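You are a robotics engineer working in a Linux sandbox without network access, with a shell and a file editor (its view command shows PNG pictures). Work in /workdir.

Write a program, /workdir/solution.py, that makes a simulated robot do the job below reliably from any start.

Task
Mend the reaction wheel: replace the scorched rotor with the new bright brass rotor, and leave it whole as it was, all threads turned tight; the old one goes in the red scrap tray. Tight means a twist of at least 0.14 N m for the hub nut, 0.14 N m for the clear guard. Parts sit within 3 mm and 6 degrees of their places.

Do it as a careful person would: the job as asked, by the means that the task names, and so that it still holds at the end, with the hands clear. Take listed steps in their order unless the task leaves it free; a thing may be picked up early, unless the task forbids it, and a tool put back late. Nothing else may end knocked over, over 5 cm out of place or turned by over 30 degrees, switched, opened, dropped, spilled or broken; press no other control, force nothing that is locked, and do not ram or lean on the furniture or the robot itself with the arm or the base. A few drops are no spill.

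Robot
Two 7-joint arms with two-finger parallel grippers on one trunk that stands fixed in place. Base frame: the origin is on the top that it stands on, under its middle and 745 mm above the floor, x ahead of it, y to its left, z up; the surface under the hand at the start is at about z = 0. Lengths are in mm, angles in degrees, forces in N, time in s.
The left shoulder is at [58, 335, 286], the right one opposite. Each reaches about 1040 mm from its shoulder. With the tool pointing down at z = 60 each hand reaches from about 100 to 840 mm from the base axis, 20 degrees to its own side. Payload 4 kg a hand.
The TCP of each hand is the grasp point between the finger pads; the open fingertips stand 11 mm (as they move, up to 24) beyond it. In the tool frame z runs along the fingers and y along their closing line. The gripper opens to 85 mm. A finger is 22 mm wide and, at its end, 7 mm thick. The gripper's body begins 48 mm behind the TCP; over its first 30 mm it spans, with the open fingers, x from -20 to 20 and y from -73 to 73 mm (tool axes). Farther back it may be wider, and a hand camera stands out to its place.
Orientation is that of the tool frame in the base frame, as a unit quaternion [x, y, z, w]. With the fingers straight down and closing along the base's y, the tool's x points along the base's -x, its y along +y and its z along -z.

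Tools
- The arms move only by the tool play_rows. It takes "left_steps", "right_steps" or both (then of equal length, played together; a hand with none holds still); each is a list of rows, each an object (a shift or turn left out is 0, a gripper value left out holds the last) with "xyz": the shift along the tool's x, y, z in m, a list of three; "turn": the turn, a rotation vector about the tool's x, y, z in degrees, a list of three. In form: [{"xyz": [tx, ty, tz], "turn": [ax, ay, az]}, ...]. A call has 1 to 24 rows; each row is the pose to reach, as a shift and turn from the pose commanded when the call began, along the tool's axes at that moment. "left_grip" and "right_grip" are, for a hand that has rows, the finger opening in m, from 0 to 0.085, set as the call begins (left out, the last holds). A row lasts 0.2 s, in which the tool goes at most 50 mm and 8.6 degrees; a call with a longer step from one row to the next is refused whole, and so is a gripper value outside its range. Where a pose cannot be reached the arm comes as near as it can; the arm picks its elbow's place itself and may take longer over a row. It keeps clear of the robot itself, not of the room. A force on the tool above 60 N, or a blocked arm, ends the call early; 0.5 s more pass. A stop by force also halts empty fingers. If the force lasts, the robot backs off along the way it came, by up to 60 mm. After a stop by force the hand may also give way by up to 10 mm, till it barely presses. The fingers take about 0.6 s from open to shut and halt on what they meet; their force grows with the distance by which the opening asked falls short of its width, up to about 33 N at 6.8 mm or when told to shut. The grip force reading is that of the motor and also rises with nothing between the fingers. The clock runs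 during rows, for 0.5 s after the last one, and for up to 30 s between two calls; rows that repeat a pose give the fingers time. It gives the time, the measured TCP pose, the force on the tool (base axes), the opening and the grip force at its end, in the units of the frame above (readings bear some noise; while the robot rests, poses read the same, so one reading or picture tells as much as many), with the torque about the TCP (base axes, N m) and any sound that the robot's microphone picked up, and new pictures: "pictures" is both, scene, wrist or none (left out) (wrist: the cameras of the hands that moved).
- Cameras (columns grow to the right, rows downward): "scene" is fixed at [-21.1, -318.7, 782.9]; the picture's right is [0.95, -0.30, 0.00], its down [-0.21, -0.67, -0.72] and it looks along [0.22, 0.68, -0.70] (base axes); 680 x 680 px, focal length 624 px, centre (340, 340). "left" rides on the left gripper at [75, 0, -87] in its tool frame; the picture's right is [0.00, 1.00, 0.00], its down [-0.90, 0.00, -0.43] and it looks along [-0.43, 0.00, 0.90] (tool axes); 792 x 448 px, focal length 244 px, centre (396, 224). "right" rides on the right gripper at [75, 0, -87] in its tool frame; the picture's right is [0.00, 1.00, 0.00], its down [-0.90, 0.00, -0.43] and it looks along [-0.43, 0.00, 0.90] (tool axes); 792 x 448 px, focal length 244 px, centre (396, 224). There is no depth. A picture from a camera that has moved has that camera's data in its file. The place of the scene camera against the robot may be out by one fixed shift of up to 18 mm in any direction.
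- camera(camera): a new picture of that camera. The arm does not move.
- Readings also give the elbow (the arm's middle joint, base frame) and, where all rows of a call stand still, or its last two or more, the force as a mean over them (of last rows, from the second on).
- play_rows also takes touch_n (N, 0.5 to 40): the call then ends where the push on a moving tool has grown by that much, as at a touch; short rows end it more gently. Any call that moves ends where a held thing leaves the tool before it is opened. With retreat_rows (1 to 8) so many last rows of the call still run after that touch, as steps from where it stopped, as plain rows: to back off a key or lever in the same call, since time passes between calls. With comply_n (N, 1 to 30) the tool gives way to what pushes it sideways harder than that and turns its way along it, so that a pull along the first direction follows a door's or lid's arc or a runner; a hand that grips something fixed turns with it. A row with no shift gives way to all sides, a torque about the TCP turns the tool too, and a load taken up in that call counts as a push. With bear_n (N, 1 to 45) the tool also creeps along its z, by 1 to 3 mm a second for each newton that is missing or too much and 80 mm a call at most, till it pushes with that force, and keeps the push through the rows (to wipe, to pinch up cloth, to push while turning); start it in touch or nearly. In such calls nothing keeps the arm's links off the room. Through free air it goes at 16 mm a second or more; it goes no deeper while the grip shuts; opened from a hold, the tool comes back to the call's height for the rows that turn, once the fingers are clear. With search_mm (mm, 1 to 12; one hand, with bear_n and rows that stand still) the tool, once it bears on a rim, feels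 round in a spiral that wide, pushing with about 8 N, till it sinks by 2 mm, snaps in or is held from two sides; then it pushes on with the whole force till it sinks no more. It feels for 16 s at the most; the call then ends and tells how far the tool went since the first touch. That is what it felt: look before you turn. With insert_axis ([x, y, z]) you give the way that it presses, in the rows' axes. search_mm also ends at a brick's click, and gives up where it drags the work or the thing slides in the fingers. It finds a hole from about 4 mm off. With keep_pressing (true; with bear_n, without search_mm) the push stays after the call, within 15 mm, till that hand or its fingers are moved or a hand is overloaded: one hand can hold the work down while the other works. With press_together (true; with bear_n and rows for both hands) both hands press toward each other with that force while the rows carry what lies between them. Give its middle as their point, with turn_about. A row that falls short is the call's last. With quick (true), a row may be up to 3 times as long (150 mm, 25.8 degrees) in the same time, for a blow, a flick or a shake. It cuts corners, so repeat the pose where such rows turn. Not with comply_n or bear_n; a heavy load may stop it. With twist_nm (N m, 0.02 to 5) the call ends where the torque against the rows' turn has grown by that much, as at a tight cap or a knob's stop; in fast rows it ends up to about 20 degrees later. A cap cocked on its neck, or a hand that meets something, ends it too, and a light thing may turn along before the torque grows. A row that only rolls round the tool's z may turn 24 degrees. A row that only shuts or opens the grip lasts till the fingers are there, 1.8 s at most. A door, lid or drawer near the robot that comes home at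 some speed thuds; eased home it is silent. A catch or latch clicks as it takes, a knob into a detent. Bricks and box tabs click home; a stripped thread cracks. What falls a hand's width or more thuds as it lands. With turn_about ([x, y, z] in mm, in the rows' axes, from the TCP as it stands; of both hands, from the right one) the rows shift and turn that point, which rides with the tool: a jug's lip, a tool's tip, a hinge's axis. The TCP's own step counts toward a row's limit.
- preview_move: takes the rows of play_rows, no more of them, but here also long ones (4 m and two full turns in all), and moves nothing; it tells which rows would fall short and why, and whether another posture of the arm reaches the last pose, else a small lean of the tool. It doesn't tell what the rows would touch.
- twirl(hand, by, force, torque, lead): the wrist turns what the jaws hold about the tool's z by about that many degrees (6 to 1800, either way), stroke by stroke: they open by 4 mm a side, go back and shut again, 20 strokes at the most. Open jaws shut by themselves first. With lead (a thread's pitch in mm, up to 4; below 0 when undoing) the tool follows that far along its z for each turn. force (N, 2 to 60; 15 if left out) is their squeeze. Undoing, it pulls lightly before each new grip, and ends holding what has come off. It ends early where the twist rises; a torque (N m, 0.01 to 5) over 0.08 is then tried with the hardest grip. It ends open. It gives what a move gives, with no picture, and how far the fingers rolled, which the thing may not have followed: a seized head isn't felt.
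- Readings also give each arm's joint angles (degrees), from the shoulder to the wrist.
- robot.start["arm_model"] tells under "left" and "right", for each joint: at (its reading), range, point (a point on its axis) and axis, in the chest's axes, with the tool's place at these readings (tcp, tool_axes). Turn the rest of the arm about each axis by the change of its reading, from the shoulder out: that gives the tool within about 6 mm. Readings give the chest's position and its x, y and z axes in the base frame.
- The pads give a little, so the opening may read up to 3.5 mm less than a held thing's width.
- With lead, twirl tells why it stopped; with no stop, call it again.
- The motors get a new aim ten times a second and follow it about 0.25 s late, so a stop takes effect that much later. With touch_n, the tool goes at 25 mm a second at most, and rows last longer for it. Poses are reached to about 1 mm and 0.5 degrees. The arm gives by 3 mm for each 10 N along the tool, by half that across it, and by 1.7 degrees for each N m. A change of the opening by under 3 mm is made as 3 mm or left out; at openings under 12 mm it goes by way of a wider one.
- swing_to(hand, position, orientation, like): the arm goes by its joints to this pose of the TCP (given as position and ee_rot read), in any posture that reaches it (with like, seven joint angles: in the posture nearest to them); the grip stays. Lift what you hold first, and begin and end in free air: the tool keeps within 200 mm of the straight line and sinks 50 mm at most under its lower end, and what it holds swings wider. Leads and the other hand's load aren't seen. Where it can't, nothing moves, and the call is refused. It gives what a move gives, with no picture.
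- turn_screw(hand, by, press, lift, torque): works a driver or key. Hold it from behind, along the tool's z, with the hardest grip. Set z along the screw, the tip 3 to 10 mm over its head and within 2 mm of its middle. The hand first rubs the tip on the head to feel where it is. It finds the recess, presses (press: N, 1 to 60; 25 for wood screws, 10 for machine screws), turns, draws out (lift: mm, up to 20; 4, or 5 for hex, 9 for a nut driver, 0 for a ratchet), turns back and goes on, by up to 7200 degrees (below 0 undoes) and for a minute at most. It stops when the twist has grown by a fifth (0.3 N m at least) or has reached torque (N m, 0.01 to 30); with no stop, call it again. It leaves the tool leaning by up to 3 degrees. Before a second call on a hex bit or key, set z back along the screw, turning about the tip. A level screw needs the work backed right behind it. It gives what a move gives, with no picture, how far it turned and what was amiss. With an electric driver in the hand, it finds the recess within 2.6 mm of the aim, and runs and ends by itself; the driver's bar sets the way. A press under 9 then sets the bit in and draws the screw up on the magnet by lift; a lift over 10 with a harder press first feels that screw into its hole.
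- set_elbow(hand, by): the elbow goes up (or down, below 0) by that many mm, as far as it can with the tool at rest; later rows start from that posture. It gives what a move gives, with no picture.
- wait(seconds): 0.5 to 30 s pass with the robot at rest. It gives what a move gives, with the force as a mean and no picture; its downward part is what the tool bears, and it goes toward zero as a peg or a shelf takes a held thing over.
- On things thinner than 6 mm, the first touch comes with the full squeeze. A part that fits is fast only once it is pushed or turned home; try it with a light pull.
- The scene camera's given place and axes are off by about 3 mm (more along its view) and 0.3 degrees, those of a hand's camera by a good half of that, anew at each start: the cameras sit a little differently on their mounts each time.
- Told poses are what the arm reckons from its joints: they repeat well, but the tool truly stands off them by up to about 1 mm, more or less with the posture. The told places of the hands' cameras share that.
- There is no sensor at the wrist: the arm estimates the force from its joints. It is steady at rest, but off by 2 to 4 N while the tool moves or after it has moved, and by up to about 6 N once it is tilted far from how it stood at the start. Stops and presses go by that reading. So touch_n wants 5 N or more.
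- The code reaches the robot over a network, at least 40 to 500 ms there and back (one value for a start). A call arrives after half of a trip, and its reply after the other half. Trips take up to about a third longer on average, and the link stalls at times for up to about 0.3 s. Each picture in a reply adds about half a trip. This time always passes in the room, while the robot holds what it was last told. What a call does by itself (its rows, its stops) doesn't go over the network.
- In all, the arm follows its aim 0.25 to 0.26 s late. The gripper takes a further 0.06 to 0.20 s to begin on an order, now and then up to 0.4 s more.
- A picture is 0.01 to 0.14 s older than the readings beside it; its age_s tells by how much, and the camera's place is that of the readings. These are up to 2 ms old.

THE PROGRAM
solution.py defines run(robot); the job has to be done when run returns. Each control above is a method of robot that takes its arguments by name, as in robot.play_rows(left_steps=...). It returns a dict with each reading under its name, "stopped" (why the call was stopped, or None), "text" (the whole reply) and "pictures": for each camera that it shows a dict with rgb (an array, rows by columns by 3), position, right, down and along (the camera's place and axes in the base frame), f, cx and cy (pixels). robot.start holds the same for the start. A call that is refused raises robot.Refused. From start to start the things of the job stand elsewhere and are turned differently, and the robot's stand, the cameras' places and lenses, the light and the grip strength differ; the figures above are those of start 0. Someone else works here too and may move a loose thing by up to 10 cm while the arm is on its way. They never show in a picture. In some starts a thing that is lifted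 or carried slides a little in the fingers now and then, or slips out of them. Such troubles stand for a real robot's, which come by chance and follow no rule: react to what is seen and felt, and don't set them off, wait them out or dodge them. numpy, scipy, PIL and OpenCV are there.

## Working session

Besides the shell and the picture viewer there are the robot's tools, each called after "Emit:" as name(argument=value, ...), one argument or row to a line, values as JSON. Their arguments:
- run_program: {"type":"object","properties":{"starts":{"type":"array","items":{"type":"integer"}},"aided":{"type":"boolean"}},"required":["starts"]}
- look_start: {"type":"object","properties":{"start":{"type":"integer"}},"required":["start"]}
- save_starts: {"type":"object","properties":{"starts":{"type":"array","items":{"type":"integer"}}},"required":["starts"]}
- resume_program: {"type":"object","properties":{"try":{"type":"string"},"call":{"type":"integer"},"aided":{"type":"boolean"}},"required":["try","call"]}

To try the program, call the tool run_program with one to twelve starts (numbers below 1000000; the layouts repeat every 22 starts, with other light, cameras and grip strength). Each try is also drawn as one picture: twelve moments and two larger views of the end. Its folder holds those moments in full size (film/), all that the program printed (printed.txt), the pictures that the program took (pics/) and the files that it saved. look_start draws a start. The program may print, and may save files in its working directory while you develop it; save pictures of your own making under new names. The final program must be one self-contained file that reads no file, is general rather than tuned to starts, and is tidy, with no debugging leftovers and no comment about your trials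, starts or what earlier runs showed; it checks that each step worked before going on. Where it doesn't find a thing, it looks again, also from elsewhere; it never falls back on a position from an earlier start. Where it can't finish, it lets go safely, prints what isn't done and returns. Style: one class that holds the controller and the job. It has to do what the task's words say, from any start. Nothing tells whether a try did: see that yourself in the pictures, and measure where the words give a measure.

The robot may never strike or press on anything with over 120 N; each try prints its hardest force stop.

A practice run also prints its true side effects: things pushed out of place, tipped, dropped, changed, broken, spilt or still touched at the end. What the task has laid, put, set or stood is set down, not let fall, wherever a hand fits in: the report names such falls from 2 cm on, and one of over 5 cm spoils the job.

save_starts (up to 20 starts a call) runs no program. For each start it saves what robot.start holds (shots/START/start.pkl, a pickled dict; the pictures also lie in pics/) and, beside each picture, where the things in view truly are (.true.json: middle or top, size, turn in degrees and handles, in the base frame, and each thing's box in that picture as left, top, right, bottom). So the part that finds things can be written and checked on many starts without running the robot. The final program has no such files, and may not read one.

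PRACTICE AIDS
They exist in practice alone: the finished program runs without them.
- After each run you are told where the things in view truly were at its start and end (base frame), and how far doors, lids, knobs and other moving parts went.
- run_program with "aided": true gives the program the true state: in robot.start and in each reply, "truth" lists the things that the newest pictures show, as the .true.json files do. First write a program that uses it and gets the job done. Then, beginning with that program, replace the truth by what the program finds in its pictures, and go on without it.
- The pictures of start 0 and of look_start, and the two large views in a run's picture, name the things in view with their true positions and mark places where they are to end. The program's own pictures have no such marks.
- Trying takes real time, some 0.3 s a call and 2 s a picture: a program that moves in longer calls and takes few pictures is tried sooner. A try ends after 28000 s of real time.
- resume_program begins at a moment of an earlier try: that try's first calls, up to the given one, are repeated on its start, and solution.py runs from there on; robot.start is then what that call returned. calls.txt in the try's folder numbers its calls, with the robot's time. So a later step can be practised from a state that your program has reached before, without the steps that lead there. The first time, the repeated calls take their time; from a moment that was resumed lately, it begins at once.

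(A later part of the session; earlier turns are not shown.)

```bash
cd /workdir; cat dev/p_2vision.py
```

```text
    # ---------------------------------------------------------------- pictures

    def snap(self):
        """A new view from the working hand's camera, with what the hand and its load hide blanked out."""
        return self.view(self.hand, self.robot.camera(camera=self.hand)["pictures"][self.hand])

    def view(self, hand, picture):
        axes = np.stack([picture[axis] for axis in ("right", "down", "along")], 1)
        view = View(hand, np.array(picture["position"], float), axes, picture["f"],
                    np.array([picture["cx"], picture["cy"]]) - 0.5, np.log(picture["rgb"].astype(np.float32) + 12))
        opening = self.now[f"{hand}_gripper_width"]
        finger = (SHUT_FINGER + (OPEN_FINGER - SHUT_FINGER) * opening / 85) * view.f
        outlines = [view.centre + finger, view.centre + finger * [-1, 1]]
        if self.held:
            part, (at, turn) = PARTS[self.held], self.measured(hand)
            rim = [(*(part.radius + 3) * unit(angle), self.fingertip(opening) + part.tip + z)
                   for angle in range(0, 360, 20) for z in (2, -part.height)]
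            outlines.append(cv2.convexHull(np.float32(self.project(view, at + turn.apply(rim)))))
        for outline in outlines:
            cv2.fillPoly(view.logs, [np.int32(outline)], (np.nan,) * 3)
        return view

    def project(self, view, points, mount=None):
        """The pixels of points in a view, allowing for how the camera sits on its mount."""
        mount = self.mount[view.hand] if mount is None else mount
        axes = view.axes @ Rotation.from_rotvec(mount[3:], degrees=True).as_matrix()
        kind = np.asarray(points).dtype.type
        rays = (points - kind(view.position + view.axes @ mount[:3])) @ kind(axes)
        return kind(view.centre) + kind(view.f) * rays[..., :2] / np.maximum(rays[..., 2:], 1)

    def sample(self, view, image, points):
        """The values of a view's image at points of the room; NaN where they aren't seen."""
        pixels = np.float32(self.project(view, points)).reshape(len(points), -1, 2)
        values = cv2.remap(image, pixels, None, cv2.INTER_LINEAR, borderValue=(np.nan,) * 4)
        return values.reshape(points.shape[:-1] + image.shape[2:])

    @staticmethod
    def shade(view, tint, blur=1.5):
        """One mix of a view's log colours as a grey image, blurred by about so many mm on the table."""
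        return cv2.GaussianBlur(view.logs @ np.float32(TINTS[tint]), (0, 0), blur * view.f / view.position[2])

    @staticmethod
    def grid(middle, reach, step, height=0.0):
        """A square of points on a level plane."""
        line = np.arange(-round(reach / step), round(reach / step) + 1) * step
        x, y = np.meshgrid(middle[0] + line, middle[1] + line, indexing="ij")
        return np.float32(np.stack([x, y, np.full_like(x, height, float)], -1))

    @staticmethod
    def peaks(scores, apart, count):
        """The indices of the highest scores that lie some cells apart."""
        scores = np.float32(np.nan_to_num(scores, nan=-9))
        tops = np.argwhere(scores >= cv2.dilate(scores, np.ones((2 * apart + 1,) * 2, np.uint8)))
        return [tuple(top) for top in tops[np.argsort(-scores[tuple(tops.T)])[:count]]]

    # ---------------------------------------------------------------- finders

    def blobs(self, views, blob, middle, reach, count=6):
        """Round things that stand out from what is around them, as (score, xy), the best first."""
        cells = self.grid(middle, reach, np.clip((blob.outside - blob.inside) / 3, 2 if reach < 200 else 3.5, 6))
        around = np.float32(np.c_[unit(np.arange(0, 360, 22.5)), np.zeros(16)])
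        scores = 0
        for view in views:
            image = self.shade(view, blob.tint)
            facing = (view.position - cells) @ around.T > blob.outside
            edges = cells[:, :, None] + blob.outside * around
            edges[..., 2] = np.where(facing, blob.foot, blob.top)
            contrast = (self.sample(view, image, cells[:, :, None] + blob.inside * around + [0, 0, blob.top])
                        - self.sample(view, image, edges))
            ranked = np.sort(np.nan_to_num(np.clip(contrast, -0.2, 1), nan=-0.2), axis=-1)
            scores = scores + np.maximum(ranked[..., 3:9].mean(-1), 0)
        scores = cv2.GaussianBlur(np.float32(scores), (0, 0), 1)
        return [(scores[top], np.float64(cells[top][:2])) for top in self.peaks(scores, 6, count)]

    def matches(self, looks, stencil, guess, reach, step, turns, count=1):
        """The places (x, y, turn) at which a stencil of (x, y, z, value) fits the images, as (score, place)."""
        cells = self.grid(guess, reach, step)
        scores = np.zeros((len(turns), *cells.shape[:2]))
        for score, turn in zip(scores, turns):
            points = cells[:, :, None] + np.float32(Rotation.from_euler("z", turn, degrees=True).apply(stencil[:, :3]))
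            for view, image in looks:
                values = self.sample(view, image, points)
                seen = np.float32(np.isfinite(values))
                values, share = np.nan_to_num(values), np.maximum(seen.sum(-1, keepdims=True), 1)
                values = (values - values.sum(-1, keepdims=True) / share) * seen
                wanted = (np.float32(stencil[:, 3]) - (seen @ np.float32(stencil[:, 3:])) / share) * seen
                spread = ((values ** 2).sum(-1) + 0.01 * len(stencil)) * ((wanted ** 2).sum(-1) + 1e-3)
                score += np.maximum((values * wanted).sum(-1) / np.sqrt(spread), 0) ** 3 * seen.mean(-1)
        best = scores.max(0)
        return [(best[top], np.array([*cells[top][:2], turns[scores[:, top[0], top[1]].argmax()]], float))
                for top in self.peaks(best, 4, count)]

    def refined(self, looks, stencil, place, reach, swing):
        """The best fit of a stencil near a place, as (score, place), found in ever finer steps."""
        while True:
            score, place = self.matches(looks, stencil, place, reach, reach / 4, place[2] + np.linspace(-1, 1, 7) * swing)[0]
            if reach < 3:
                return score, place
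            reach, swing = reach / 2.5, swing / 2.5

    def find_wheel(self, views, middle, reach):
        """The wheel's plate, known by the bright screws in its dark blue corners, as (score, place)."""
        looks = [(view, self.shade(view, "pale", 1.0 if view.position[2] > 350 else 1.6)) for view in views]
        cells, turns = self.grid(middle, reach + SCREW_RADIUS, 2.5, SCREW_TOP), np.arange(0, 90, 3)
        votes = np.zeros((len(turns), *cells.shape[:2]), np.float32)
        for view, image in looks:
            flat = np.nan_to_num(self.sample(view, image, cells), nan=9)
            dots = cv2.morphologyEx(flat, cv2.MORPH_TOPHAT, cv2.getStructuringElement(cv2.MORPH_ELLIPSE, (7, 7)))
            dots = cv2.dilate(np.minimum(dots, 0.4), np.ones((2, 2), np.uint8))
            for vote, turn in zip(votes, turns):
                shifts = np.round(SCREW_RADIUS * unit(turn + np.arange(45, 360, 90)) / 2.5).astype(int)
                four = np.array([np.roll(dots, -shift, (0, 1)) for shift in shifts])
                vote += np.maximum(four.sum(0) - 2 * four.max(0), 0)
        quarter = [(50, 50, SCREW_TOP, 3)]
        for x, y, z, value in ((56, 42, 12, 0), (44, 42, 12, 0), (54, 30, 12, 0), (54, 14, 12, 0), (72, 45, 6, 1), (72, 15, 6, 1)):
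            quarter += [(x, y, z, value), (y, x, z, value)]
        stencil = np.array([(x * a, y * b, z, value) for x, y, z, value in quarter for a in (-1, 1) for b in (-1, 1)])
        found = [self.matches(looks, stencil, cells[top], 4, 2, turns[votes[:, top[0], top[1]].argmax()] + np.arange(-2, 3, 2))[0]
                 for top in self.peaks(votes.max(0), 3, 50)]
        return self.refined(looks, stencil, max(found, key=lambda fit: fit[0])[1], 4, 3)

    def find_tray(self, views, middle, reach):
        """The red tray, as (score, place)."""
        stencil = []
        for inset, value in ((10, 1), (4, 1), (-4, 0), (-10, 0)):
            for share in np.linspace(-0.85, 0.85, 5):
                for side, (z, taper) in itertools.product((-1, 1), ((30, 0), (3, 2))):
                    stencil += [(side * (65 - taper - inset), share * 50, z, value),
                                (share * 65, side * (50 - taper - inset), z, value)]
        stencil = np.array(stencil)
        looks = [(view, np.minimum(self.shade(view, "red"), 0.6)) for view in views]
        areas = [(middle, reach)] if reach < 200 else [(xy, 30) for _, xy in self.blobs(views, TRAY, middle, reach, 3)]
        found = [self.matches(looks, stencil, *area, 6, np.arange(0, 180, 12))[0] for area in areas]
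        return self.refined(looks, stencil, max(found, key=lambda fit: fit[0])[1], 6, 8)

    def find_leaflet(self, views, middle, reach):
        """The leaflet, known by its drawing of the wheel from above and the other dark drawings, as (score, place)."""
        eye = [(4, 0, 0), (-4, 0, 0)] + [(*26 * unit(a), 1) for a in range(0, 360, 60)] + [(*(46 + a % 90 / 4) * unit(a), 0) for a in range(0, 360, 45)]
        face = eye + [(*radius * unit(a), value) for radius, value in ((9, 0), (19, 1), (33, 1), (43, 0))
                      for a in range(0, 360, 45)]
        for share, side, (out, value) in itertools.product((-40, -15, 15, 40), (-1, 1), ((47, 0), (57, 1))):
            face += [(side * out, share, value), (share, side * out, value)]
        for u, v, radius in LEAFLET_MARKS:
            face += [(*(u, v) + out * unit(a), value) for out, value in ((radius - 5, 0), (radius + 7, 1))
                     for a in range(0, 360, 60)]
        lean = np.radians(LEAFLET_LEAN)
        stencil = np.array([(u, v * np.sin(lean), (v + LEAFLET_EYE[1]) * np.cos(lean), value) for u, v, value in face])
        looks = [(view, self.shade(view, "light", 2)) for view in views]
        rough = self.matches(looks, stencil[:len(eye)], middle, reach, 7, np.arange(0, 360, 20), count=20)
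        found = [self.matches(looks, stencil, place, 9, 3, place[2] + np.arange(-36, 37, 3))[0] for _, place in rough]
        score, place = self.refined(looks, stencil, max(found, key=lambda fit: fit[0])[1], 4, 3)
        place[:2] -= LEAFLET_EYE[0] * unit(place[2]) + LEAFLET_EYE[1] * np.sin(lean) * unit(place[2] + 90)
        return score, place

    # ---------------------------------------------------------------- fine measures

    def screw_fits(self, view, middle, reach, step):
        """A grid on the plate's level, and how much the view looks like a screw's head at each cell."""
        out = np.hypot(*np.moveaxis(self.grid((0, 0), 6, step)[..., :2], -1, 0))
        head = cv2.GaussianBlur(np.float32(np.select([out < 1.7, out < 4], [0, 1], 0.3)), (0, 0), 0.6 / step)
        cells, rim = self.grid(middle, reach + 6, step, SCREW_TOP), len(head) // 2
        patch = self.sample(view, np.exp(view.logs).mean(-1), cells)
        seen = cv2.blur(np.float32(np.isfinite(patch)), head.shape)[rim:-rim, rim:-rim] > 0.85
        if seen.any():
            patch = np.nan_to_num(patch, nan=np.nanmedian(patch))
            seen = seen * cv2.matchTemplate(patch, head, cv2.TM_CCOEFF_NORMED)
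        return cells[rim:-rim, rim:-rim], seen

    def screws(self, view, place):
        """The plate's screws that a close view shows, as (bearing on the plate, pixel)."""
        found = []
        for angle in range(45, 360, 90):
            cells, fits = self.screw_fits(view, place[:2] + SCREW_RADIUS * unit(place[2] + angle), 4, 0.2)
            if fits.max() > 0.62:
                found.append((angle, self.project(view, cells[np.unravel_index(fits.argmax(), fits.shape)])))
        return found

    def spot_wheel(self, view, place):
        """The place of a wheel that was turned (two screws must show) or moved (three), in a close view, or None."""
        cells, fits = self.screw_fits(view, place, 190, 0.5)
        dots = np.array([cells[top][:2] for top in self.peaks(fits, 8, 12) if fits[top] > 0.62], float)
        found = []
        for one, other in itertools.permutations(dots, 2):
            for apart, aside, turn in ((100, 50, 0), (2 * SCREW_RADIUS, 0, 45)):
                if abs(np.linalg.norm(other - one) - apart) < 2.5:
                    along = bearing(other - one)
                    middle = (one + other) / 2 + aside * unit(along + 90)
                    corners = middle + SCREW_RADIUS * unit(along + turn + np.arange(45, 360, 90))
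                    count = np.sum(np.linalg.norm(corners[:, None] - dots, axis=-1).min(1) < 3)
                    if count > 2 or np.linalg.norm(middle - place[:2]) < 15:
                        found.append((count, [*middle, place[2] + wrap(along + turn - place[2], 90)]))
        return np.array(max(found)[1]) if found else None

    def fit_wheel(self, views, place, calibrate=False):
        """The wheel's place from its screws in close views, or None; several views also give the camera's mount."""
        if place is None:
            return None
        seen = [(view, angle, pixel) for view in views for angle, pixel in self.screws(view, place)]
        known = self.mount[views[0].hand]
        leeway = np.array([2, 2, 2, 0.25, 0.25, 0.25]) * (1 if calibrate else 1e-3)

        def misfits(values):
            return np.concatenate([(self.project(view, [*values[:2] + SCREW_RADIUS * unit(values[2] + angle), SCREW_TOP],
                                                 known + values[3:] * leeway) - pixel) / 0.3
                                   for view, angle, pixel in seen] + [values[3:]])

        while len(seen) >= 2 * len(views):
            fit = least_squares(misfits, np.r_[place, np.zeros(6)], loss="soft_l1", f_scale=2)
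            errors = np.linalg.norm(fit.fun[:-6].reshape(-1, 2), axis=1)
            if errors.max() < 4:
                self.mount[views[0].hand] = known + fit.x[3:] * leeway * calibrate
                return fit.x[:3]
            seen.pop(errors.argmax())
        return None

    def outline(self, view, rim, foot):
        """The foot of a round part from its outline in a close view, and the share of the outline that fits."""
        radius, low, high = rim
        around, offsets = unit(np.arange(0, 360, 5)), np.arange(-4, 4.01, 0.1)
        middle, share = np.array(foot[:2], float), 0
        for _ in range(3):
            heights = foot[2] + np.where(around @ (view.position[:2] - middle) > radius, low, high)
            points = np.dstack([middle + around[:, None] * (radius + offsets)[:, None], heights[:, None] + 0 * offsets])
            colours = cv2.GaussianBlur(self.sample(view, np.exp(view.logs / 2), points), (9, 3), 3, sigmaY=3)
            slopes = np.linalg.norm(np.gradient(colours, axis=1), axis=-1)
            good = np.isfinite(slopes).all(1)
            if good.sum() < 30:
                return foot, 0
            edges, normals = offsets[slopes[good].argmax(1)], np.c_[around, np.ones(len(around))][good]
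            fit = least_squares(lambda values: np.r_[normals @ values - edges, values[2]], np.zeros(3),
                                loss="cauchy", f_scale=0.3)
            middle = middle + fit.x[:2]
            share = np.mean(abs(fit.fun[:-1]) < 0.6) * (abs(fit.x[2]) < 1.5)
        return np.array([*middle, foot[2]]), share

    def unevenness(self, view, cells):
        """How fast the colour changes at each cell of a grid on the table; NaN where it isn't seen."""
        step = cells[1, 0, 0] - cells[0, 0, 0]
        flat = self.sample(view, cv2.GaussianBlur(view.logs, (0, 0), max(0.8, 1.5 * view.f / view.position[2])), cells)
        return np.hypot(*(np.linalg.norm(slope, axis=-1) for slope in np.gradient(flat, step, axis=(0, 1))))

    def vacant(self, view, middle, radius):
        """Whether a view shows no thing and no edge on this round patch of the table."""
        cells = self.grid(middle, radius, 3)
        inside = np.linalg.norm(cells[..., :2] - middle[:2], axis=-1) < radius
        return np.mean(self.unevenness(view, cells)[inside] > 0.05) < 0.01

    def table_map(self, views):
        """A grid on the table, and for each cell how far the bare top reaches around it; -1 beyond the table's edges."""
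        cells = self.grid(self.wheel, 700, 4)
        top, inside = np.zeros((2, *cells.shape[:2]), np.uint8)
        corners = np.array([self.wheel[:2], *(shoulder[:2] for shoulder in self.shoulder.values())])
        sure = cv2.fillConvexPoly(inside.copy(), np.int32((corners - cells[0, 0, :2])[:, ::-1] / 4), 1) > 0
        sure |= abs(np.linalg.norm(cells[..., :2] - self.wheel[:2], axis=-1) - 120) < 20
        for view in views:
            even = cv2.erode(np.uint8(self.unevenness(view, cells) < 0.02), np.ones((3, 3), np.uint8))
            labels = cv2.connectedComponents(even, connectivity=4)[1]
            shares = np.bincount(labels[sure], minlength=2)[1:] / sure.sum()
            if shares.max() > 0.15:
                top |= labels == shares.argmax() + 1
        room = 4 * cv2.distanceTransform(top, cv2.DIST_L2, 5) + 2
        cv2.fillConvexPoly(inside, cv2.convexHull(cv2.findNonZero(np.uint8(room > 30) | sure)), 1)
        return cells, np.where(top | inside, room, -1)
```

```bash
cd /workdir; cat dev/p_3look.py
```

```text
    # ---------------------------------------------------------------- looking around

    def overview(self):
        """Views of the whole table from both hands' cameras."""
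        views = []
        for hand in (self.far, self.near):
            self.use(hand)
            if hand == self.near and self.wheel is None:
                views.append(self.snap())
            if self.travel(self.lookout(hand), opening=85):
                views.append(self.snap())
        self.rest()
        return views + [self.snap()]

    def survey(self):
        """Look over the table and find the things of the job."""
        for hand in (self.near, self.far):
            self.hand = hand
            self.shift(self.raised(HIGH - self.pose[hand].at[2]), 40)
        views = self.overview()
        others = self.other_lookouts()
        while not self.recognise(views, sure=bool(others)) and others:
            for hand, pose in others[:2]:
                self.use(hand)
                if self.travel(pose):
                    views.append(self.snap())
            others = others[2:]
        for name, place in (("wheel", self.wheel), ("tray", self.tray), ("brass rotor", self.loose.get("brass rotor"))):
            if place is None:
                raise Trouble(f"the {name} is nowhere to be seen")
        self.table = self.table_map(views)

    def other_lookouts(self):
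        """More poses from which to look over the table, as (hand, pose)."""
        side = np.sign(self.shoulder[self.near][1])
        return [(hand, Pose(np.array([x, y * side, HIGH]), heading * side, 0))
                for hand, x, y, heading in ((self.near, 270, 545, 45), (self.near, 330, 60, 0),
                                            (self.far, 330, -60, 0), (self.far, 230, -250, 50))]

    def recognise(self, views, sure):
        """Take from views of the whole table what they show. Returns whether that is everything."""
        least = 0.3 if sure else 0.12
        score, place = self.find_wheel(views, TABLE_MIDDLE, TABLE_REACH)
        self.wheel = place if score > least else None
        score, place = self.find_tray(views, TABLE_MIDDLE, TABLE_REACH)
        self.tray = place if score > least else None
        score, place = self.blobs(views, BLOBS["brass rotor"], TABLE_MIDDLE, TABLE_REACH)[0]
        self.loose = {"brass rotor": np.r_[place, 0]} if score > least + 0.25 else {}
        if self.wheel is None:
            return False
        score, place = self.find_leaflet(views, self.wheel, 560)
        self.leaflet = place if score > 0.3 else None
        return bool(self.loose) and self.tray is not None and self.leaflet is not None

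    def hovers(self, hand, point, pose, rises):
        """Clear poses that bring the camera over a point, so far higher than this pose; those most like it first."""
        choices = np.array(list(itertools.product(rises, (0, 45, -45, 90, -90), (1, 1.4, 0.5, 0.5 if self.held else 0))))
        goals = [Pose(np.array([*point[:2] - back * CAMERA_OFFSET * unit(pose.heading + turn), pose.at[2] + rise]),
                      pose.heading + turn, pose.lean if self.held or not turn else 0) for rise, turn, back in choices]
        polar = np.array([self.polar(hand, goal) for goal in goals])
        gaps, tilt = self.clearance(hand, polar, PARTS[self.held].width if self.held else 85, self.held)
        costs = abs(choices - [0, 0, 1]) @ [1 if self.held else 0.4, 0.4, 50] + 3 * np.clip(14 - gaps, 0, None) + 2 * abs(tilt)
        if self.held:
            costs += 100 * (self.bare(np.array([goal.at[:2] for goal in goals])) < 0)
        return [goals[k] for k in np.argsort(costs) if gaps[k] > 3 and abs(tilt[k]) < 16 and abs(polar[k, 3]) < 160][:6]

    def hover(self, point, pose, rises=(60, 100, 160)):
        """Bring the camera over a point. Returns whether there was a way."""
        return any(self.travel(goal, opening=None if self.held else 85) for goal in self.hovers(self.hand, point, pose, rises))

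    def take_stand(self):
        """Choose the hand and the range of headings for the work on the wheel, and bring the hand over it."""
        ranges = {hand: self.stroke_ranges(hand) for hand in HANDS}
        for hand in sorted((hand for hand in HANDS if ranges[hand]), key=lambda hand: -ranges[hand][0][0]):
            self.use(hand)
            for _, low, high in ranges[hand][:30]:
                above = Pose(np.array([*self.wheel[:2], OVER_WHEEL]), (low + high) / 2, 0)
                if self.travel(above, opening=85) and all(
                        self.reachable([self.polar(hand, pose) for pose in (above, above._replace(heading=end),
                                                                            self.wheel_pose("disc", 0, end))])
                        for end in (low, high)):
                    self.main, self.span = hand, (low, high)
                    return
        raise Trouble("no hand can work on the wheel")

    def calibrate(self):
        """Measure the wheel from three sides, and with it how the working hand's camera sits on its mount."""
        for _ in range(4):
            self.take_stand()
            views, old = [], self.wheel
            for heading in (np.mean(self.span), self.span[1], self.span[0]):
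                self.shift(self.pose[self.hand]._replace(heading=heading))
                views.append(self.snap())
            rough = next((place for place in (self.spot_wheel(view, old) for view in views) if place is not None), None)
            place = self.fit_wheel(views, rough, calibrate=True)
            if place is None:
                self.wheel = self.find_wheel(self.overview(), TABLE_MIDDLE, TABLE_REACH)[1]
            else:
                self.wheel = place
                self.planned = np.linalg.norm(place[:2] - old[:2]) < 15
                if self.planned:
                    return
        raise Trouble("the wheel can't be made out from near by")

    def see_wheel(self):
        """Measure the wheel anew from where the hand is. Returns whether its screws were seen."""
        view = self.snap()
        place = self.fit_wheel([view], self.wheel)
        if place is None:
            place = self.fit_wheel([view], self.spot_wheel(view, self.wheel))
        if place is not None:
            self.wheel = place
        return place is not None

    def sight_wheel(self, height, heading):
        """Go over the wheel and measure it. If it was moved, the work on it has to be planned anew."""
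        self.use(self.main)
        old = self.wheel
        if not self.travel(Pose(np.array([*old[:2], height]), heading, 0), opening=None if self.held else 85):
            self.planned = False
            raise Trouble("there is no clear way to the wheel")
        if not self.see_wheel() or np.linalg.norm(self.wheel[:2] - old[:2]) > 15:
            self.planned = False
            raise Trouble("the wheel isn't where it was")

    def see_part(self, name, middle, heights):
        """The foot of a part that lies at one of these heights, in a new view from here, or None."""
        view, blob, feet = self.snap(), BLOBS[name], []
        for height in heights:
            tint = "not red" if height == TRAY_FLOOR else blob.tint
            found = self.blobs([view], blob._replace(tint=tint, foot=blob.foot + height, top=blob.top + height), middle, 140, 3)
            feet += [np.r_[xy, height] for score, xy in found if score > 0.08 and self.support(xy) == height]
        others = [foot for other, foot in self.loose.items() if other != name]
        fits = [self.outline(view, rim, foot) for foot in feet for rim in RIMS[name]
                if all(np.linalg.norm(foot[:2] - other[:2]) > 15 for other in others)]
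        foot, share = max(fits, key=lambda fit: fit[1], default=(None, 0))
        return foot if share > 0.6 else None

    def sight_part(self, name, pose):
        """Look at a loose part from close above. Returns whether it lies where it was thought to."""
        old = self.loose[name]
        foot = self.see_part(name, old, [old[2]]) if self.hover(old, pose) else None
        if foot is None:
            self.seek(name)
        else:
            self.loose[name] = foot
        return name in self.loose and np.linalg.norm(self.loose[name] - old) < 12

    def look_down(self, point, turn):
        """Bring either hand's camera high over a point, turned so far from its arm's direction."""
        for hand in sorted(HANDS, key=lambda hand: hand != self.hand):
            pose = Pose(np.array([*point[:2], 0]), bearing(point[:2] - self.shoulder[hand][:2]) + turn, 0)
            if self.hovers(hand, point, pose, (150, 220)):
                self.use(hand)
                if self.hover(point, pose, (150, 220)):
                    return True
        return False

    def guesses(self, name):
        """Places at which a lost part may be: where it was last, then wherever the whole table shows its like."""
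        yield self.loose[name]
        found = self.blobs(self.overview(), BLOBS[name], self.loose[name], 420, count=12)
        yield from [xy for _, xy in found if self.in_front(xy)][:4]

    def seek(self, name):
        """Find a part that isn't where it was: it lies loose somewhere, or has gone onto the shaft."""
        heights = sorted({0, TRAY_FLOOR, PLATE_TOP, *(top for _, top in self.solids())})
        by_shaft = np.linalg.norm(self.loose[name][:2] - self.wheel[:2]) < 30
        for guess in self.guesses(name):
            for turn in (0, 70, -70):
                foot = self.see_part(name, guess, heights) if self.look_down(guess, turn) else None
                if foot is not None and not (PARTS[name].thread and np.linalg.norm(foot[:2] - self.wheel[:2]) < 4):
                    self.loose[name] = foot
                    return
                if (by_shaft or foot is not None) and self.feel_on_shaft(name):
                    return
                by_shaft = False
        raise Trouble(f"the {name} is nowhere to be seen")

    def sight_tray(self, pose):
        """Look at the tray from above. Returns False if it has been moved.

        If the hand's load is in the way of the look, the tray's floor is found by touch.
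        """
        old, score = self.tray, 0
        if self.hover(old, pose, (40, 70) if self.held else (100, 150, 220)):
            score, place = self.find_tray([self.snap()], old, 130)
        if score < 0.08:
            if self.held:
                return True
            score, place = self.find_tray(self.overview(), old, 400)
            if score < 0.12:
                raise Trouble("the tray is nowhere to be seen")
        self.tray = place
        return np.linalg.norm(place[:2] - old[:2]) < 12 and abs(wrap(place[2] - old[2], 180)) < 8
```

```bash
cd /workdir; cat dev/p_4skills.py
```

```text
    # ---------------------------------------------------------------- taking and setting down

    def lower(self, pose, force=6):
        """Go down to a pose by feel. Returns how far over it the hand touched something, or None if it didn't."""
        stop = self.shift(pose, 2.5, touch_n=force, free=False)
        return None if stop is None else self.pose[self.hand].at[2] - pose.at[2]

    def clasp(self, name):
        """Shut the fingers on a part, and check by their width that they have it."""
        self.idle_force = self.reading("wrist_force")[2]
        if not -4 < self.grip(0) - PARTS[name].width < 2:
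            self.grip(PARTS[name].width + 14)
            raise Trouble(f"the fingers didn't get the {name}")

    def take(self, name, foot, heading, lean=0):
        """Come down on a part whose foot is at this place, and grip it."""
        part = PARTS[name]
        pose = self.grasp_pose(name, foot, heading, lean)
        above = self.raised(part.height - part.tip + 8, pose)
        if not self.travel(self.raised(15, above), then=pose, opening=part.width + 14):
            raise Trouble(f"there is no clear way to the {name}")
        self.settle(above)
        if (self.lower(pose, 8) or 0) > 2:
            self.shift(self.raised(30))
            raise Trouble(f"the fingers came down on something at the {name}")
        self.settle(pose)
        self.clasp(name)

    def hold(self, name, foot):
        """Note that the fingers now carry a part that stood at this place."""
        pose = self.pose[self.hand]
        slip = self.grasp_pose(name, foot, pose.heading, pose.lean).at - self.measured(self.hand)[0]
        self.held, self.offset = name, float(slip[:2] @ unit(pose.heading))

    def draw_back(self, name, spare=14):
        """Open the fingers and draw them up clear of a part."""
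        part, self.held = PARTS[name], None
        self.grip(part.width + spare)
        self.shift(self.raised(part.height - part.tip + 20), 10)

    def set_down(self, foot, heading, lean, rise=OVER_TABLE, spare=14):
        """Stand the held part on a level surface at this place. Returns whether the surface was found."""
        name = self.held
        pose = self.grasp_pose(name, foot, heading, lean)
        if not self.travel(self.raised(rise, pose), then=pose):
            return False
        self.settle(self.raised(20, pose))
        touch = self.lower(self.raised(-6, pose))
        if touch is None or touch > 6 + 10:
            self.shift(self.raised(rise + 10, pose))
            return False
        self.loose[name] = foot + [*(self.measured(self.hand)[0] - pose.at)[:2], 0]
        self.draw_back(name, spare)
        return True

    def free_spots(self, name, users):
        """Bare places on the table at which each (hand, lean) can hold a part, as (foot, pose of the first), the best first."""
        cells, room = (np.float64(field[::4, ::4]) for field in self.table)
        front = self.in_front(cells.reshape(-1, 3))
        cells, room = cells.reshape(-1, 3)[front], room.ravel()[front]
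        taken = self.barred + ([] if name in (OLD, NEW) or self.relay is None else [self.relay])
        gaps = np.min([room, self.off_things(cells + [0, 0, 2], (name,)), self.off_robot(self.hand, cells + [0, 0, 2])]
                      + [np.linalg.norm(cells[:, :2] - xy[:2], axis=1) - 30 for xy in taken], axis=0) - PARTS[name].radius
        costs = 2 * np.clip((85 if name == "guard" else 55) - gaps, 0, None)
        for end in (self.pose[self.hand].at, self.tray if name == OLD else self.wheel):
            carry = np.linspace(cells, [*end[:2], 0], 8)
            width = np.minimum(self.off_leaflet(carry), self.off_robot(self.hand, carry + [0, 0, 100])).min(0)
            costs += np.linalg.norm(carry[-1] - cells, axis=1) / 6 + 2 * np.clip(50 - width, 0, None)
        for hand, _ in users:
            reach = np.linalg.norm(cells[:, :2] - self.shoulder[hand][:2], axis=1)
            costs += np.clip(290 - reach, 0, None) + np.clip(reach - 640, 0, None)
        tried, spots = [], []
        for k in np.argsort(costs):
            if gaps[k] > 8 and len(tried) < 100 and len(spots) < 10 and all(np.linalg.norm(cells[k] - cell) > 20 for cell in tried):
                tried.append(cells[k])
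                grasps = [self.grasps(hand, name, cells[k], (lean,)) for hand, lean in users]
                if all(grasps):
                    spots.append((costs[k] + 6 * sum(found[0][0] for found in grasps), k, grasps[0][0][1]))
        return [(cells[k], pose) for _, k, pose in sorted(spots)]

    def plan_relay(self):
        """Keep a spot free on which the hands can pass a rotor on, if the working hand doesn't reach the tray or the new one."""
        errands = [(OLD, np.r_[self.tray[:2], TRAY_FLOOR])] + ([(NEW, self.loose[NEW])] if NEW in self.loose else [])
        self.relay = None
        if not all(self.grasps(self.main, name, foot, (0,)) for name, foot in errands):
            self.relay = next((foot for foot, _ in self.free_spots(OLD, [(hand, 0) for hand in HANDS])), None)

    def park(self, *takers):
        """Set the held part down on a bare spot from which each (hand, lean) can take it again."""
        name, lean = self.held, self.pose[self.hand].lean
        for foot, pose in self.free_spots(name, [(self.hand, lean), *takers])[:6]:
            if (self.hover(foot, pose, (OVER_TABLE, 50, 90)) and self.vacant(self.snap(), foot, PARTS[name].radius + 8)
                    and self.set_down(foot, pose.heading, lean)):
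                return
            self.barred.append(foot)
        raise Trouble(f"there is no free spot for the {name}")

    def fetch(self, name, hand, lean=0):
        """Get a loose part into this hand at this lean; one that lies out of that reach is first moved.

        Returns False if the part turns out to be on the shaft.
        """
        for _ in range(8):
            if name not in self.loose:
                return False
            options = [(cost + 100 * ((taker, pose.lean) != (hand, lean)) + 5 * (taker != hand), taker, pose)
                       for taker in HANDS for cost, pose in self.grasps(taker, name, self.loose[name])]
            if not options:
                raise Trouble(f"no hand can get at the {name}")
            _, taker, pose = min(options, key=lambda option: option[0])
            self.use(taker)
            if self.sight_part(name, pose):
                self.use(taker)
                self.take(name, self.loose[name], pose.heading, pose.lean)
                self.hold(name, self.loose.pop(name))
                self.shift(self.raised(OVER_TABLE), 8)
                if (taker, pose.lean) == (hand, lean):
                    return True
                self.park((hand, lean))
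        raise Trouble(f"the {name} can't be fetched")

    # ---------------------------------------------------------------- threads

    def regrip(self, name, heading, look=False):
        """Roll the open fingers to a heading, and grip a threaded part anew."""
        if look:
            self.see_wheel()
        self.settle(self.wheel_pose(name, self.rise[name], heading), roll_step=19)
        self.clasp(name)

    def roll(self, name, by, press=0, **limits):
        """Turn the gripped part along its thread, undoing for a positive angle. Returns why it stopped, or None.

        The wheel stands loose on the table: the hand presses it down, by so many mm, to keep it from turning along.
        """
        part = PARTS[name]
        pose = self.pose[self.hand] = self.raised(-press)
        goal = self.raised(part.pitch * by / 360 + (0 if press else 0.4), pose._replace(heading=pose.heading + by))
        stop = self.shift(goal, roll_step=11 if abs(by) > 40 else abs(by) / 7, free=False, **limits)
        turned = by / 2 + wrap(self.pose[self.hand].heading - pose.heading - by / 2)
        self.rise[name] = float(np.clip(self.rise[name] + part.pitch * turned / 360, 0, part.thread))
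        return stop

    def let_go(self, name):
        """Open the fingers. Returns the tightening twist that the part held against them."""
        twist = self.reading("wrist_torque")[2]
        self.grip(PARTS[name].width + 14)
        return twist - self.reading("wrist_torque")[2]

    def comes_along(self):
        """Pull lightly at what the fingers grip. Returns whether it follows without the wheel; if not, the hand goes back."""
        pose = self.raised(self.reading("position")[2] - self.pose[self.hand].at[2])
        loads = []
        for by in (3, 6):
            self.shift(self.raised(by, pose), 2, free=False)
            loads.append(self.idle_force - self.reading("wrist_force")[2])
            if self.reading("position")[2] < pose.at[2] + by - 1.5 or np.mean(loads) > HEAVY:
                self.shift(pose, 2, free=False)
                return False
        return True

    def unscrew(self, name):
        """Undo the gripped part, stroke by stroke, till it is free in the fingers."""
        part, (low, high) = PARTS[name], self.span
        self.tight.discard(name)
        stiff = self.rise[name] < part.pitch
        for stroke in range(8 + int(360 * part.thread / part.pitch / (high - low))):
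            if stroke:
                self.regrip(name, low, look=stroke % 3 == 1)
            before = self.rise[name]
            self.roll(name, *((38, PRESS) if stiff else (high - low, 0)))
            if self.rise[name] == part.thread and self.comes_along():
                return
            stiff = self.let_go(name) < -TIGHT / 1.5
            if stiff:
                self.rise[name] = before
        raise Trouble(f"the {name} doesn't come off")

    def start_thread(self, name):
        """Set the held part on its thread."""
        self.bring_over_shaft(name, self.span[1])
        touch = self.lower(self.wheel_pose(name, PARTS[name].thread - 7, self.span[1]))
        if touch is None or touch > 7 + 10:
            raise Trouble(f"the {name} didn't meet its thread")
        self.mounted(name)

    def tighten(self, name):
        """Turn the gripped part home: in long strokes along its thread, then in short ones till it holds the twist."""
        part, (low, high) = PARTS[name], self.span
        if self.rise[name] == part.thread:
            self.roll(name, low - high, PRESS / 2)
            if self.comes_along():
                self.unmounted(name)
                raise Trouble(f"the {name} didn't catch its thread")
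        self.let_go(name)
        twists = []
        for stroke in range(24 + int(360 * part.thread / part.pitch / (high - low))):
            by = np.clip((360 * self.rise[name] / part.pitch - 40) // 30 * 30, 23, high - low)
            heading = self.pose[self.hand].heading
            self.regrip(name, heading if heading - by - 6 > low else high, look=stroke % 3 == 0)
            if self.roll(name, -by, PRESS, twist_nm=TWIST_LIMIT):
                self.roll(name, -STRAIN[name], PRESS)
            twists.append(self.let_go(name))
            if sum(twist for twist in twists[-4:] if twist > TIGHT) > 2 * TIGHT:
                break
        else:
            raise Trouble(f"the {name} doesn't get tight")
        if self.rise[name] > 1.2 * part.pitch:
            self.take_off(name)
            raise Trouble(f"the {name} jammed on its thread")
        self.tight.add(name)
        self.rise[name] = 0.0
        self.draw_back(name)

    # ---------------------------------------------------------------- the shaft

    def mounted(self, name):
        """Note that a part is now on the wheel; a threaded one stands at the start of its thread."""
        self.held = None
        self.loose.pop(name, None)
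        self.stack.append(name)
        if PARTS[name].thread:
            self.rise[name] = PARTS[name].thread

    def unmounted(self, name):
        """Note that the topmost part of the wheel is now free in the fingers."""
        self.stack.remove(name)
        self.hold(name, np.array([*self.wheel[:2], 0]))

    def take_mounted(self, name, heading):
        """Grip the topmost part of the wheel."""
        self.sight_wheel(OVER_WHEEL, heading)
        self.take(name, np.array([*self.wheel[:2], PARTS[name].seat + self.rise.get(name, 0)]), heading)

    def feel_on_shaft(self, name):
        """Grip where a lost part would sit on the wheel. Returns whether it is there."""
        last = self.loose[name]
        self.mounted(name)
        try:
            self.take_mounted(name, np.mean(self.span))
        except Trouble:
            self.stack.remove(name)
            self.loose[name] = last
        self.draw_back(name)
        return name in self.stack

    def square_to_plate(self, heading):
        """The working heading near this one at which two of the plate's screws lie in front of the camera."""
        low, high = self.span
        heading = min(max(heading, low + 44), high - 44)
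        return float(np.clip(heading + wrap(self.wheel[2] - heading, 90), low, high))

    def bring_over_shaft(self, name, heading):
        """Bring the held part onto the wheel's axis, a little over the start of its thread or the shaft's end."""
        part = PARTS[name]
        self.sight_wheel(self.wheel_pose(name, OVER_SHAFT - part.seat, heading).at[2], self.square_to_plate(heading))
        self.settle(self.wheel_pose(name, part.thread + 13 if part.thread else OVER_SHAFT - part.seat, heading), 10)

    def feel_for_hole(self):
        """Bear on the shaft's end and feel round till the held part slips over it."""
        at, turn = self.aim[self.hand]
        self.play(np.array([at, at]), Rotation.concatenate([turn, turn]), free=False, bear_n=10, search_mm=3)
        self.aim[self.hand] = self.measured(self.hand)
        self.resync()

    def slide_on(self, name):
        """Put the held part on the shaft, and let it down to its seat."""
        heading = self.square_to_plate(np.mean(self.span))
        self.bring_over_shaft(name, heading)
        seated = self.wheel_pose(name, 0, heading)
        self.lower(self.raised(-7, seated))
        if self.reading("position")[2] > seated.at[2] + 10:
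            self.feel_for_hole()
        if not -6 < self.reading("position")[2] - seated.at[2] < 10:
            raise Trouble(f"the {name} doesn't go on the shaft")
        self.mounted(name)
        self.draw_back(name)

    def lift_off(self, name):
        """Draw the held part up till it is clear of the shaft."""
        rise = self.wheel_pose(name, OVER_SHAFT - PARTS[name].seat, 0).at[2] - self.pose[self.hand].at[2]
        self.shift(self.raised(max(rise, 0)), max(rise / 12, 2.5), free=False)

    def take_off(self, name):
        """Take the topmost part off the wheel."""
        self.take_mounted(name, self.span[0] if PARTS[name].thread else np.mean(self.span))
        if PARTS[name].thread:
            self.unscrew(name)
        self.unmounted(name)
        self.lift_off(name)
```

```bash
cd /workdir; cat dev/p_5job.py; cat dev/dbg.py; cat dev/ed.py dev/g.sh dev/f.sh; ls; ls runs
```

```text
    # ---------------------------------------------------------------- the job

    def scrapped(self):
        return OLD in self.loose and self.loose[OLD][2] == TRAY_FLOOR

    def scrap(self):
        """Lay the old rotor in the middle of the tray."""
        for _ in range(5):
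            foot = np.array([*self.tray[:2], TRAY_FLOOR])
            options = [(cost + 8 * ((hand, pose.lean) != (self.hand, self.pose[self.hand].lean)), hand, pose)
                       for hand in HANDS for cost, pose in self.grasps(hand, OLD, foot, spare=8)]
            if not options:
                raise Trouble("no hand can get into the tray")
            _, hand, pose = min(options, key=lambda option: option[0])
            if self.held and (hand, pose.lean) != (self.hand, self.pose[self.hand].lean):
                self.park((hand, pose.lean))
            if not self.held and not self.fetch(OLD, hand, pose.lean):
                return
            if self.sight_tray(pose) and self.set_down(np.array([*self.tray[:2], TRAY_FLOOR]), pose.heading, pose.lean, 36, 8):
                self.sight_tray(pose)
                self.sight_part(OLD, pose)
                return
        raise Trouble(f"the {OLD} can't be laid in the tray")

    def left_to_do(self):
        """What isn't done yet, in the order of the work."""
        items = [] if self.scrapped() else [f"the {OLD} isn't in the tray"]
        for name in (NEW, "disc", "nut", "guard"):
            if name not in self.stack or OLD in self.stack:
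                items.append(f"the {name} isn't mounted")
            elif PARTS[name].thread and name not in self.tight:
                items.append(f"the {name} isn't tight")
        return items

    def step(self):
        """Do the next step that the wheel's state calls for."""
        top = self.stack[-1] if self.stack else None
        if self.table is None:
            self.survey()
        elif not self.planned:
            self.calibrate()
            self.plan_relay()
        elif top == OLD:
            self.take_off(top)
            self.scrap()
        elif OLD in self.stack:
            self.take_off(top)
            self.park()
        elif not self.scrapped():
            self.scrap()
        elif top in self.rise and top not in self.tight:
            self.take_mounted(top, self.span[1])
            self.tighten(top)
        else:
            self.mount_next()

    def mount_next(self):
        """Fetch the part that comes next on the wheel, and fit it."""
        name = (NEW, "disc", "nut", "guard")[len(self.stack)]
        if not self.fetch(name, self.main):
            return
        if PARTS[name].thread:
            self.start_thread(name)
            self.tighten(name)
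        else:
            self.slide_on(name)

    def recover(self, trouble):
        """Get the hand free and clear after a step that went wrong."""
        name, at = self.held, self.pose[self.hand].at
        if isinstance(trouble, Dropped):
            self.held = None
            self.loose[name] = np.r_[at[:2], 0]
            self.shift(self.raised(40))
            self.seek(name)
        elif name:
            if np.linalg.norm(at[:2] - self.wheel[:2]) < 20:
                self.lift_off(name)
            self.park()
        else:
            self.shift(self.raised(max(OVER_WHEEL - at[2], 0)), 10)

    def leave(self):
        """Let a part that is still held down onto whatever is under it, and take the hand away."""
        name, pose = self.held, self.pose[self.hand]
        if name:
            self.held = None
            self.lower(self.raised(self.grasp_pose(name, np.zeros(3), 0, pose.lean).at[2] - 5 - pose.at[2]))
            self.draw_back(name)
        try:
            self.rest()
        except (Trouble, self.robot.Refused) as trouble:
            print("Setback:", trouble)

    def mend(self):
        """Work till nothing is left to do, or the setbacks are too many."""
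        trouble, setbacks = None, 0
        while (trouble or self.left_to_do()) and setbacks < 14:
            try:
                if trouble:
                    self.recover(trouble)
                else:
                    self.step()
                trouble = None
            except (Trouble, self.robot.Refused) as setback:
                print("Setback:", setback)
                trouble, setbacks = setback, setbacks + 1
        self.leave()
        print("Not done: " + "; ".join(self.left_to_do()) if self.left_to_do() else "The wheel is mended.")


def run(robot):
    Mender(robot).mend()


import time, pickle, traceback
np.set_printoptions(precision=1, suppress=True, linewidth=200)
ALIAS = {'wheel motor base': 'wheel', 'bright brass rotor': 'brass rotor', 'encoder disc': 'disc', 'hub nut': 'nut', 'clear guard': 'guard', 'scrap': 'tray', 'scorched rotor': 'scorched rotor'}
class Dbg(Mender):
    t0 = time.time(); T = {}; n = 0
    def log(self, *a):
        with open('log.txt', 'a') as f: print(f"[{time.time()-self.t0:.0f}r t={self.now['time']}]", *a, file=f)
    def say(self, *a):
        print(f"[t={self.now['time']:.0f}]", *a, flush=True); self.log('##', *a)
    def state(self):
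        return (f"{self.hand[0]} p={np.array(self.reading('position'))} h={bearing(self.measured(self.hand)[1].apply([1,0,0])):.0f} F={np.array(self.reading('wrist_force'))} "
                f"Tz={self.reading('wrist_torque')[2]} w={self.reading('gripper_width')} el={np.array(self.reading('elbow')).astype(int)}")
    def snap(self):
        r = self.robot.camera(camera=self.hand); Dbg.n += 1
        for t in r.get('truth', []):
            if t['name'] in ALIAS: self.T[ALIAS[t['name']]] = t
        st = dict(now={k: v for k, v in self.now.items() if k not in ('pictures', 'truth')}, held=self.held, hand=self.hand, mount=dict(self.mount), wheel=self.wheel, loose=dict(self.loose), tray=self.tray, truth=r.get('truth'))
        p = dict(r['pictures'][self.hand]); p['rgb'] = cv2.imencode('.png', p['rgb'])[1]
        pickle.dump({'pic': p, 'st': st}, open(f'v{Dbg.n:03d}.pkl', 'wb'))
        self.log('snap', Dbg.n, ' | '.join(f"{ALIAS[t['name']]} {t['centre']} y{t.get('yaw')}" for t in r.get('truth', []) if t['name'] in ALIAS and 'centre' in t))
        return self.view(self.hand, r['pictures'][self.hand])
    def play(self, places, turns, **k):
        try: stop = super().play(places, turns, **k)
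        except Dropped: self.log('   DROP', self.state(), self.now['text'][-300:]); raise
        snd = [l for l in self.now['text'].split('\n') if not l.startswith(('time', 'left', 'right', 'chest', 'stopped in', 'stops so far'))and l]
        self.log('   play', len(places), {a: b for a, b in k.items() if b is not None and a != 'free'} or '', self.state(), (stop or '')[:110], snd or '')
        return stop
    def reachable(self, way):
        ok = super().reachable(way)
        if not ok and self.now['time'] != getattr(self, 'nr', 0): self.nr = self.now['time']; self.log('not reachable', way[-1])
        return ok
def wrapped(name, loud):
    def f(self, *a, **k):
        short = lambda v: v if isinstance(v, (str, bool, type(None))) else (np.round(v, 2 if np.size(v) == 1 else 1) if isinstance(v, (float, np.ndarray)) and np.size(v) < 7 else (f'({v.at},{v.heading:.0f},{v.lean})' if isinstance(v, Pose) else (tuple(map(short, v)) if isinstance(v, tuple) and not isinstance(v, View) else (v if isinstance(v, int) else '.'))))
        (self.say if loud else self.log)('>', name, *map(short, a))
        r = getattr(Mender, name)(self, *a, **k)
        if r is not None: self.log('<', name, short(r))
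        if name in ('see_wheel', 'calibrate'): self.log('  wheel', self.wheel, 'mount', self.mount[self.hand].round(2).tolist(), 'span', self.span)
        if name == 'let_go': self.log('  rise', {k: round(v * 360 / PARTS[k].pitch) for k, v in self.rise.items()})
        if name == 'survey': self.log('  found', self.wheel, self.tray, self.loose, self.leaflet)
        return r
    return f
for name in 'take_off scrap start_thread slide_on seek recover feel_for_hole'.split(): setattr(Dbg, name, wrapped(name, False))
for name in 'survey calibrate see_wheel see_part sight_part sight_tray hover fetch park take set_down lower comes_along let_go roll vacant outline tighten feel_on_shaft find_tray detours plan_relay'.split(): setattr(Dbg, name, wrapped(name, False))

def run(robot):
    d = Dbg(robot)
    try: d.mend()
    except Exception as e: d.say('FAILED', traceback.format_exc()[-700:])
    d.say('end')
H,M,V,L,K,J,D=('/workdir/dev/'+f for f in 'p_0head.py p_1motion.py p_2vision.py p_3look.py p_4skills.py p_5job.py dbg.py'.split())
def sub(f, a, b):
    s=open(f).read()
    if s.count(a)!=1: print('!!! FAILED sub', f, repr(a[:80]), s.count(a)); return
    open(f,'w').write(s.replace(a,b))
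def cut(f, start, end, new):
    s=open(f).read()
    try: i=s.index(start); j=s.index(end, i) if end else len(s)
    except ValueError: print('!!! FAILED cut', f, start); return
    open(f,'w').write(s[:i]+new+s[j:])
# g.sh run from to [width]: decisions only
sh /workdir/dev/log.sh $1 300 | grep -v -E " play | rise |outline|see_wheel|wheel \[|roll|let_go|> lower|comes_along|snap|vacant|< hover True|> find_tray|> see_part" | awk -v a=$2 -v b=$3 '$1>=a && $1<=b' | sed -e 's/np.float64//g' | cut -c1-${4:-120} | head -${5:-60}
# f.sh run from to
sh /workdir/dev/log.sh $1 400 | grep -v -E "^ " | sed -e 's/ el=\[[^]]*\]//' -e 's/ mount.*//' -e 's/the force on the tool changed.*/touch/' -e 's/np.float64//g' -e 's/{opening: \([0-9]*\)}/o\1/' -e 's/ play / /' | awk -v a=$2 -v b=$3 '$1>=a && $1<=b' | grep -v -E "> (roll|lower|see_wheel|vacant|outline)|< (see_wheel True|hover True|vacant)" | cut -c1-${4:-130}
dev
dev_v17
dev_v22
pics
runs
shots
solution.py
start0
tmp
003_start5
004_start5
005_start5
006_start5
007_start5
008_start5
009_start5
010_start5
011_start5
012_start0
012_start1
012_start2
012_start3
013_start0
013_start1
013_start10
013_start3
014_start11
014_start12
014_start13
014_start14
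014_start15
014_start2
014_start4
014_start5
014_start6
014_start7
014_start8
014_start9
015_start16
015_start17
015_start18
015_start19
015_start20
015_start21
015_start22
015_start23
015_start25
015_start32
016_start0
016_start1
016_start16
016_start5
017_start1
017_start10
017_start16
017_start17
017_start2
017_start5
018_start0
018_start1
018_start10
018_start2
018_start3
018_start5
019_start3
020_start3
021_start3
022_start110
022_start112
022_start114
022_start115
022_start118
022_start119
022_start122
022_start123
022_start127
022_start128
022_start130
```

```bash
cd /workdir; sed -n 135,176p dev/p_1motion.py; cat dev/log.sh; ls runs/022_start122 | head -20; cat runs/022_start122/printed.txt | head -30; grep -n "preview" runs/022_start122/calls.txt | tail -5 | cut -c1-600
```

```text
    def off_robot(self, hand, points):
        """The distance from points to the mast and to the other arm at rest."""
        x, y, z = np.moveaxis(points, -1, 0)
        other = HANDS[hand == "left"]
        shoulder = self.shoulder[other]
        rest = self.rest_pose(other).at
        wrist = rest + [0, 0, HAND]
        elbow = self.elbows(other, wrist[None])[0]
        return np.min([
            self.outside(np.hypot(x, y) - 51, z - 50),
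            self.outside(np.hypot(x, y) - 42, z - 90),
            self.outside(abs(x + 25) - 98, abs(y) - 29, abs(z - 99) - 10),
            self.outside(np.hypot(x + 85, y) - 37, abs(z - 108) - 19),
            self.off_line(points, (-3, 0, 100), (-200, 0, 900)) - 22,
            self.off_line(points, shoulder * [1, 1, 0], shoulder) - 49,
            self.off_line(points, shoulder - [0, 0, 25], elbow) - 62,
            self.off_line(points, elbow, wrist) - 60,
            self.off_line(points, wrist, rest) - 85], axis=0)

    def solids(self):
        """The radius and top of each round thing on the wheel's axis."""
        parts = [(PARTS[name].radius, PARTS[name].seat + self.rise.get(name, 0) + PARTS[name].height) for name in self.stack]
        return [(41, 22), (22, 30), (5, SHAFT_TOP)] + parts

    def support(self, xy):
        """The height of what a loose part would lie on at this place."""
        x, y = local(xy, self.wheel)
        if max(abs(x), abs(y)) < 60:
            return max([PLATE_TOP] + [top for radius, top in self.solids() if np.hypot(x, y) < radius])
        x, y = local(xy, self.tray)
        return TRAY_FLOOR if abs(x) < 63 and abs(y) < 48 else 0

    def off_leaflet(self, points):
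        z = points[..., 2]
        if self.leaflet is None:
            return np.full(z.shape, 999.0)
        x, y = local(points, self.leaflet)
        face = np.stack([-y, z], -1) @ unit(LEAFLET_LEAN)
        return self.outside(abs(x) - LEAFLET_HALF, np.maximum(face, y - LEAFLET_FOOT), z - LEAFLET_RISE) - 12

    def in_front(self, places):
        """Whether places lie on the front part of the table, away from the wall behind the leaflet."""
# log.sh run_start  [sed range]
sed -e 's/\.0\b//g' -e 's/^\[[0-9]*r t=\([0-9]*\)[^]]*\]/\1/' -e 's/\[ */[/g' -e 's/  */ /g' -e 's/\. / /g' -e 's/\.\]/]/g' -e 's/stopped in row \([0-9]*\) ([a-z]* hand): /STOP\1 /' -e 's/; the comm.*//' -e "s/'//g" /workdir/runs/$1/log.txt | cut -c1-${2:-170}
calls.txt
film
film.png
log.txt
pics
printed.txt
solution.py
v001.pkl
v002.pkl
v003.pkl
v004.pkl
v005.pkl
v006.pkl
v007.pkl
v008.pkl
v009.pkl
v010.pkl
v011.pkl
v012.pkl
v013.pkl
Setback: the scorched rotor can't be laid in the tray
Setback: the scorched rotor can't be laid in the tray
Setback: the scorched rotor can't be laid in the tray
Setback: the scorched rotor can't be laid in the tray
Setback: the scorched rotor can't be laid in the tray
Setback: the scorched rotor can't be laid in the tray
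Setback: the scorched rotor can't be laid in the tray
Setback: the scorched rotor can't be laid in the tray
Setback: the scorched rotor can't be laid in the tray
Setback: the scorched rotor can't be laid in the tray
Setback: the scorched rotor can't be laid in the tray
Setback: the scorched rotor can't be laid in the tray
Setback: the scorched rotor can't be laid in the tray
Setback: the scorched rotor left the fingers
Not done: the scorched rotor isn't in the tray; the brass rotor isn't mounted; the disc isn't mounted; the nut isn't mounted; the guard isn't mounted
[t=2403] end
2660:2660 2372.2 s preview_move
2663:2663 2375.1 s preview_move
2670:2670 2386.3 s preview_move
2675:2675 2397.9 s preview_move
2676:2676 2398.3 s preview_move
```

```bash
cd /workdir; sh dev/g.sh 022_start122 300 700 170 50
```

```text
395 > park
395 > hover [-36.5 183.6 0 ] ([-36.4 183.1 25.4],101,0) (24, 50, 90)
405 > set_down [-36.5 183.6 0 ] 100.65 0
413 < lower 6.03
417 < set_down True
417 > take_off disc
422 > take disc [272.9 302.7 46 ] 77.31
437 > park
437 > hover [75.5 103.6 0 ] ([75.3 104.1 27.9],108,0) (24, 50, 90)
445 > set_down [75.5 103.6 0 ] 107.97 0
454 < lower 6.11
458 < set_down True
458 > take_off scorched rotor
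462 > take scorched rotor [273.5 302.4 30 ] 77.31
479 > scrap
479 > park (left, 0)
479 > hover [155.5 39.6 0 ] ([155.6 39.8 21.6],56,0) (24, 50, 90)
487 > set_down [155.5 39.6 0 ] 55.53 0
496 < lower 6.1
500 < set_down True
500 > fetch scorched rotor left 0
507 > sight_part scorched rotor ([155.1 39.4 21.6],-52,0)
507 > hover [155.1 39.4 0 ] ([155.1 39.4 21.6],-52,0)
515 < see_part [155.1 42.2 0 ]
515 < sight_part .
515 > take scorched rotor [155.1 42.2 0 ] -51.9 0
530 < fetch True
530 > sight_tray ([276 574.7 25.6],109,0)
530 > hover [276.1 574.5 39.7] ([276 574.7 25.6],109,0) (40, 70)
540 < find_tray ((0.11), array([276.1, 575.1, 37.1]))
540 < sight_tray .
540 > set_down [276.1 575.1 4 ] 108.55 0 36 8
540 not reachable [48.7 327 25.6 59.9 0 ]
540 > detours [35.9 296 65.6 72.7 0 ] [48.7 327 61.6 59.9 0 ]
540 < detours .
540 < set_down False
540 > sight_tray ([276 575.6 25.6],99,0)
540 > hover [276.1 575.1 37.1] ([276 575.6 25.6],99,0) (40, 70)
549 < find_tray ((0.12), array([276.1, 572.4, 39.7]))
549 < sight_tray .
549 > set_down [276.1 572.4 4 ] 98.62 0 36 8
549 not reachable [48.4 325.1 25.6 50.3 0 ]
549 > detours [37 284.4 65.6 61.7 0 ] [48.4 325.1 61.6 50.3 0 ]
549 < detours .
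549 < set_down False
549 > sight_tray ([276 572.8 25.6],108,0)
549 > hover [276.1 572.4 39.7] ([276 572.8 25.6],108,0) (40, 70)
559 < find_tray ((0.11), array([276.7, 573.9, 38.7]))
559 < sight_tray .
559 > set_down [276.7 573.9 4 ] 108.31 0 36 8
```

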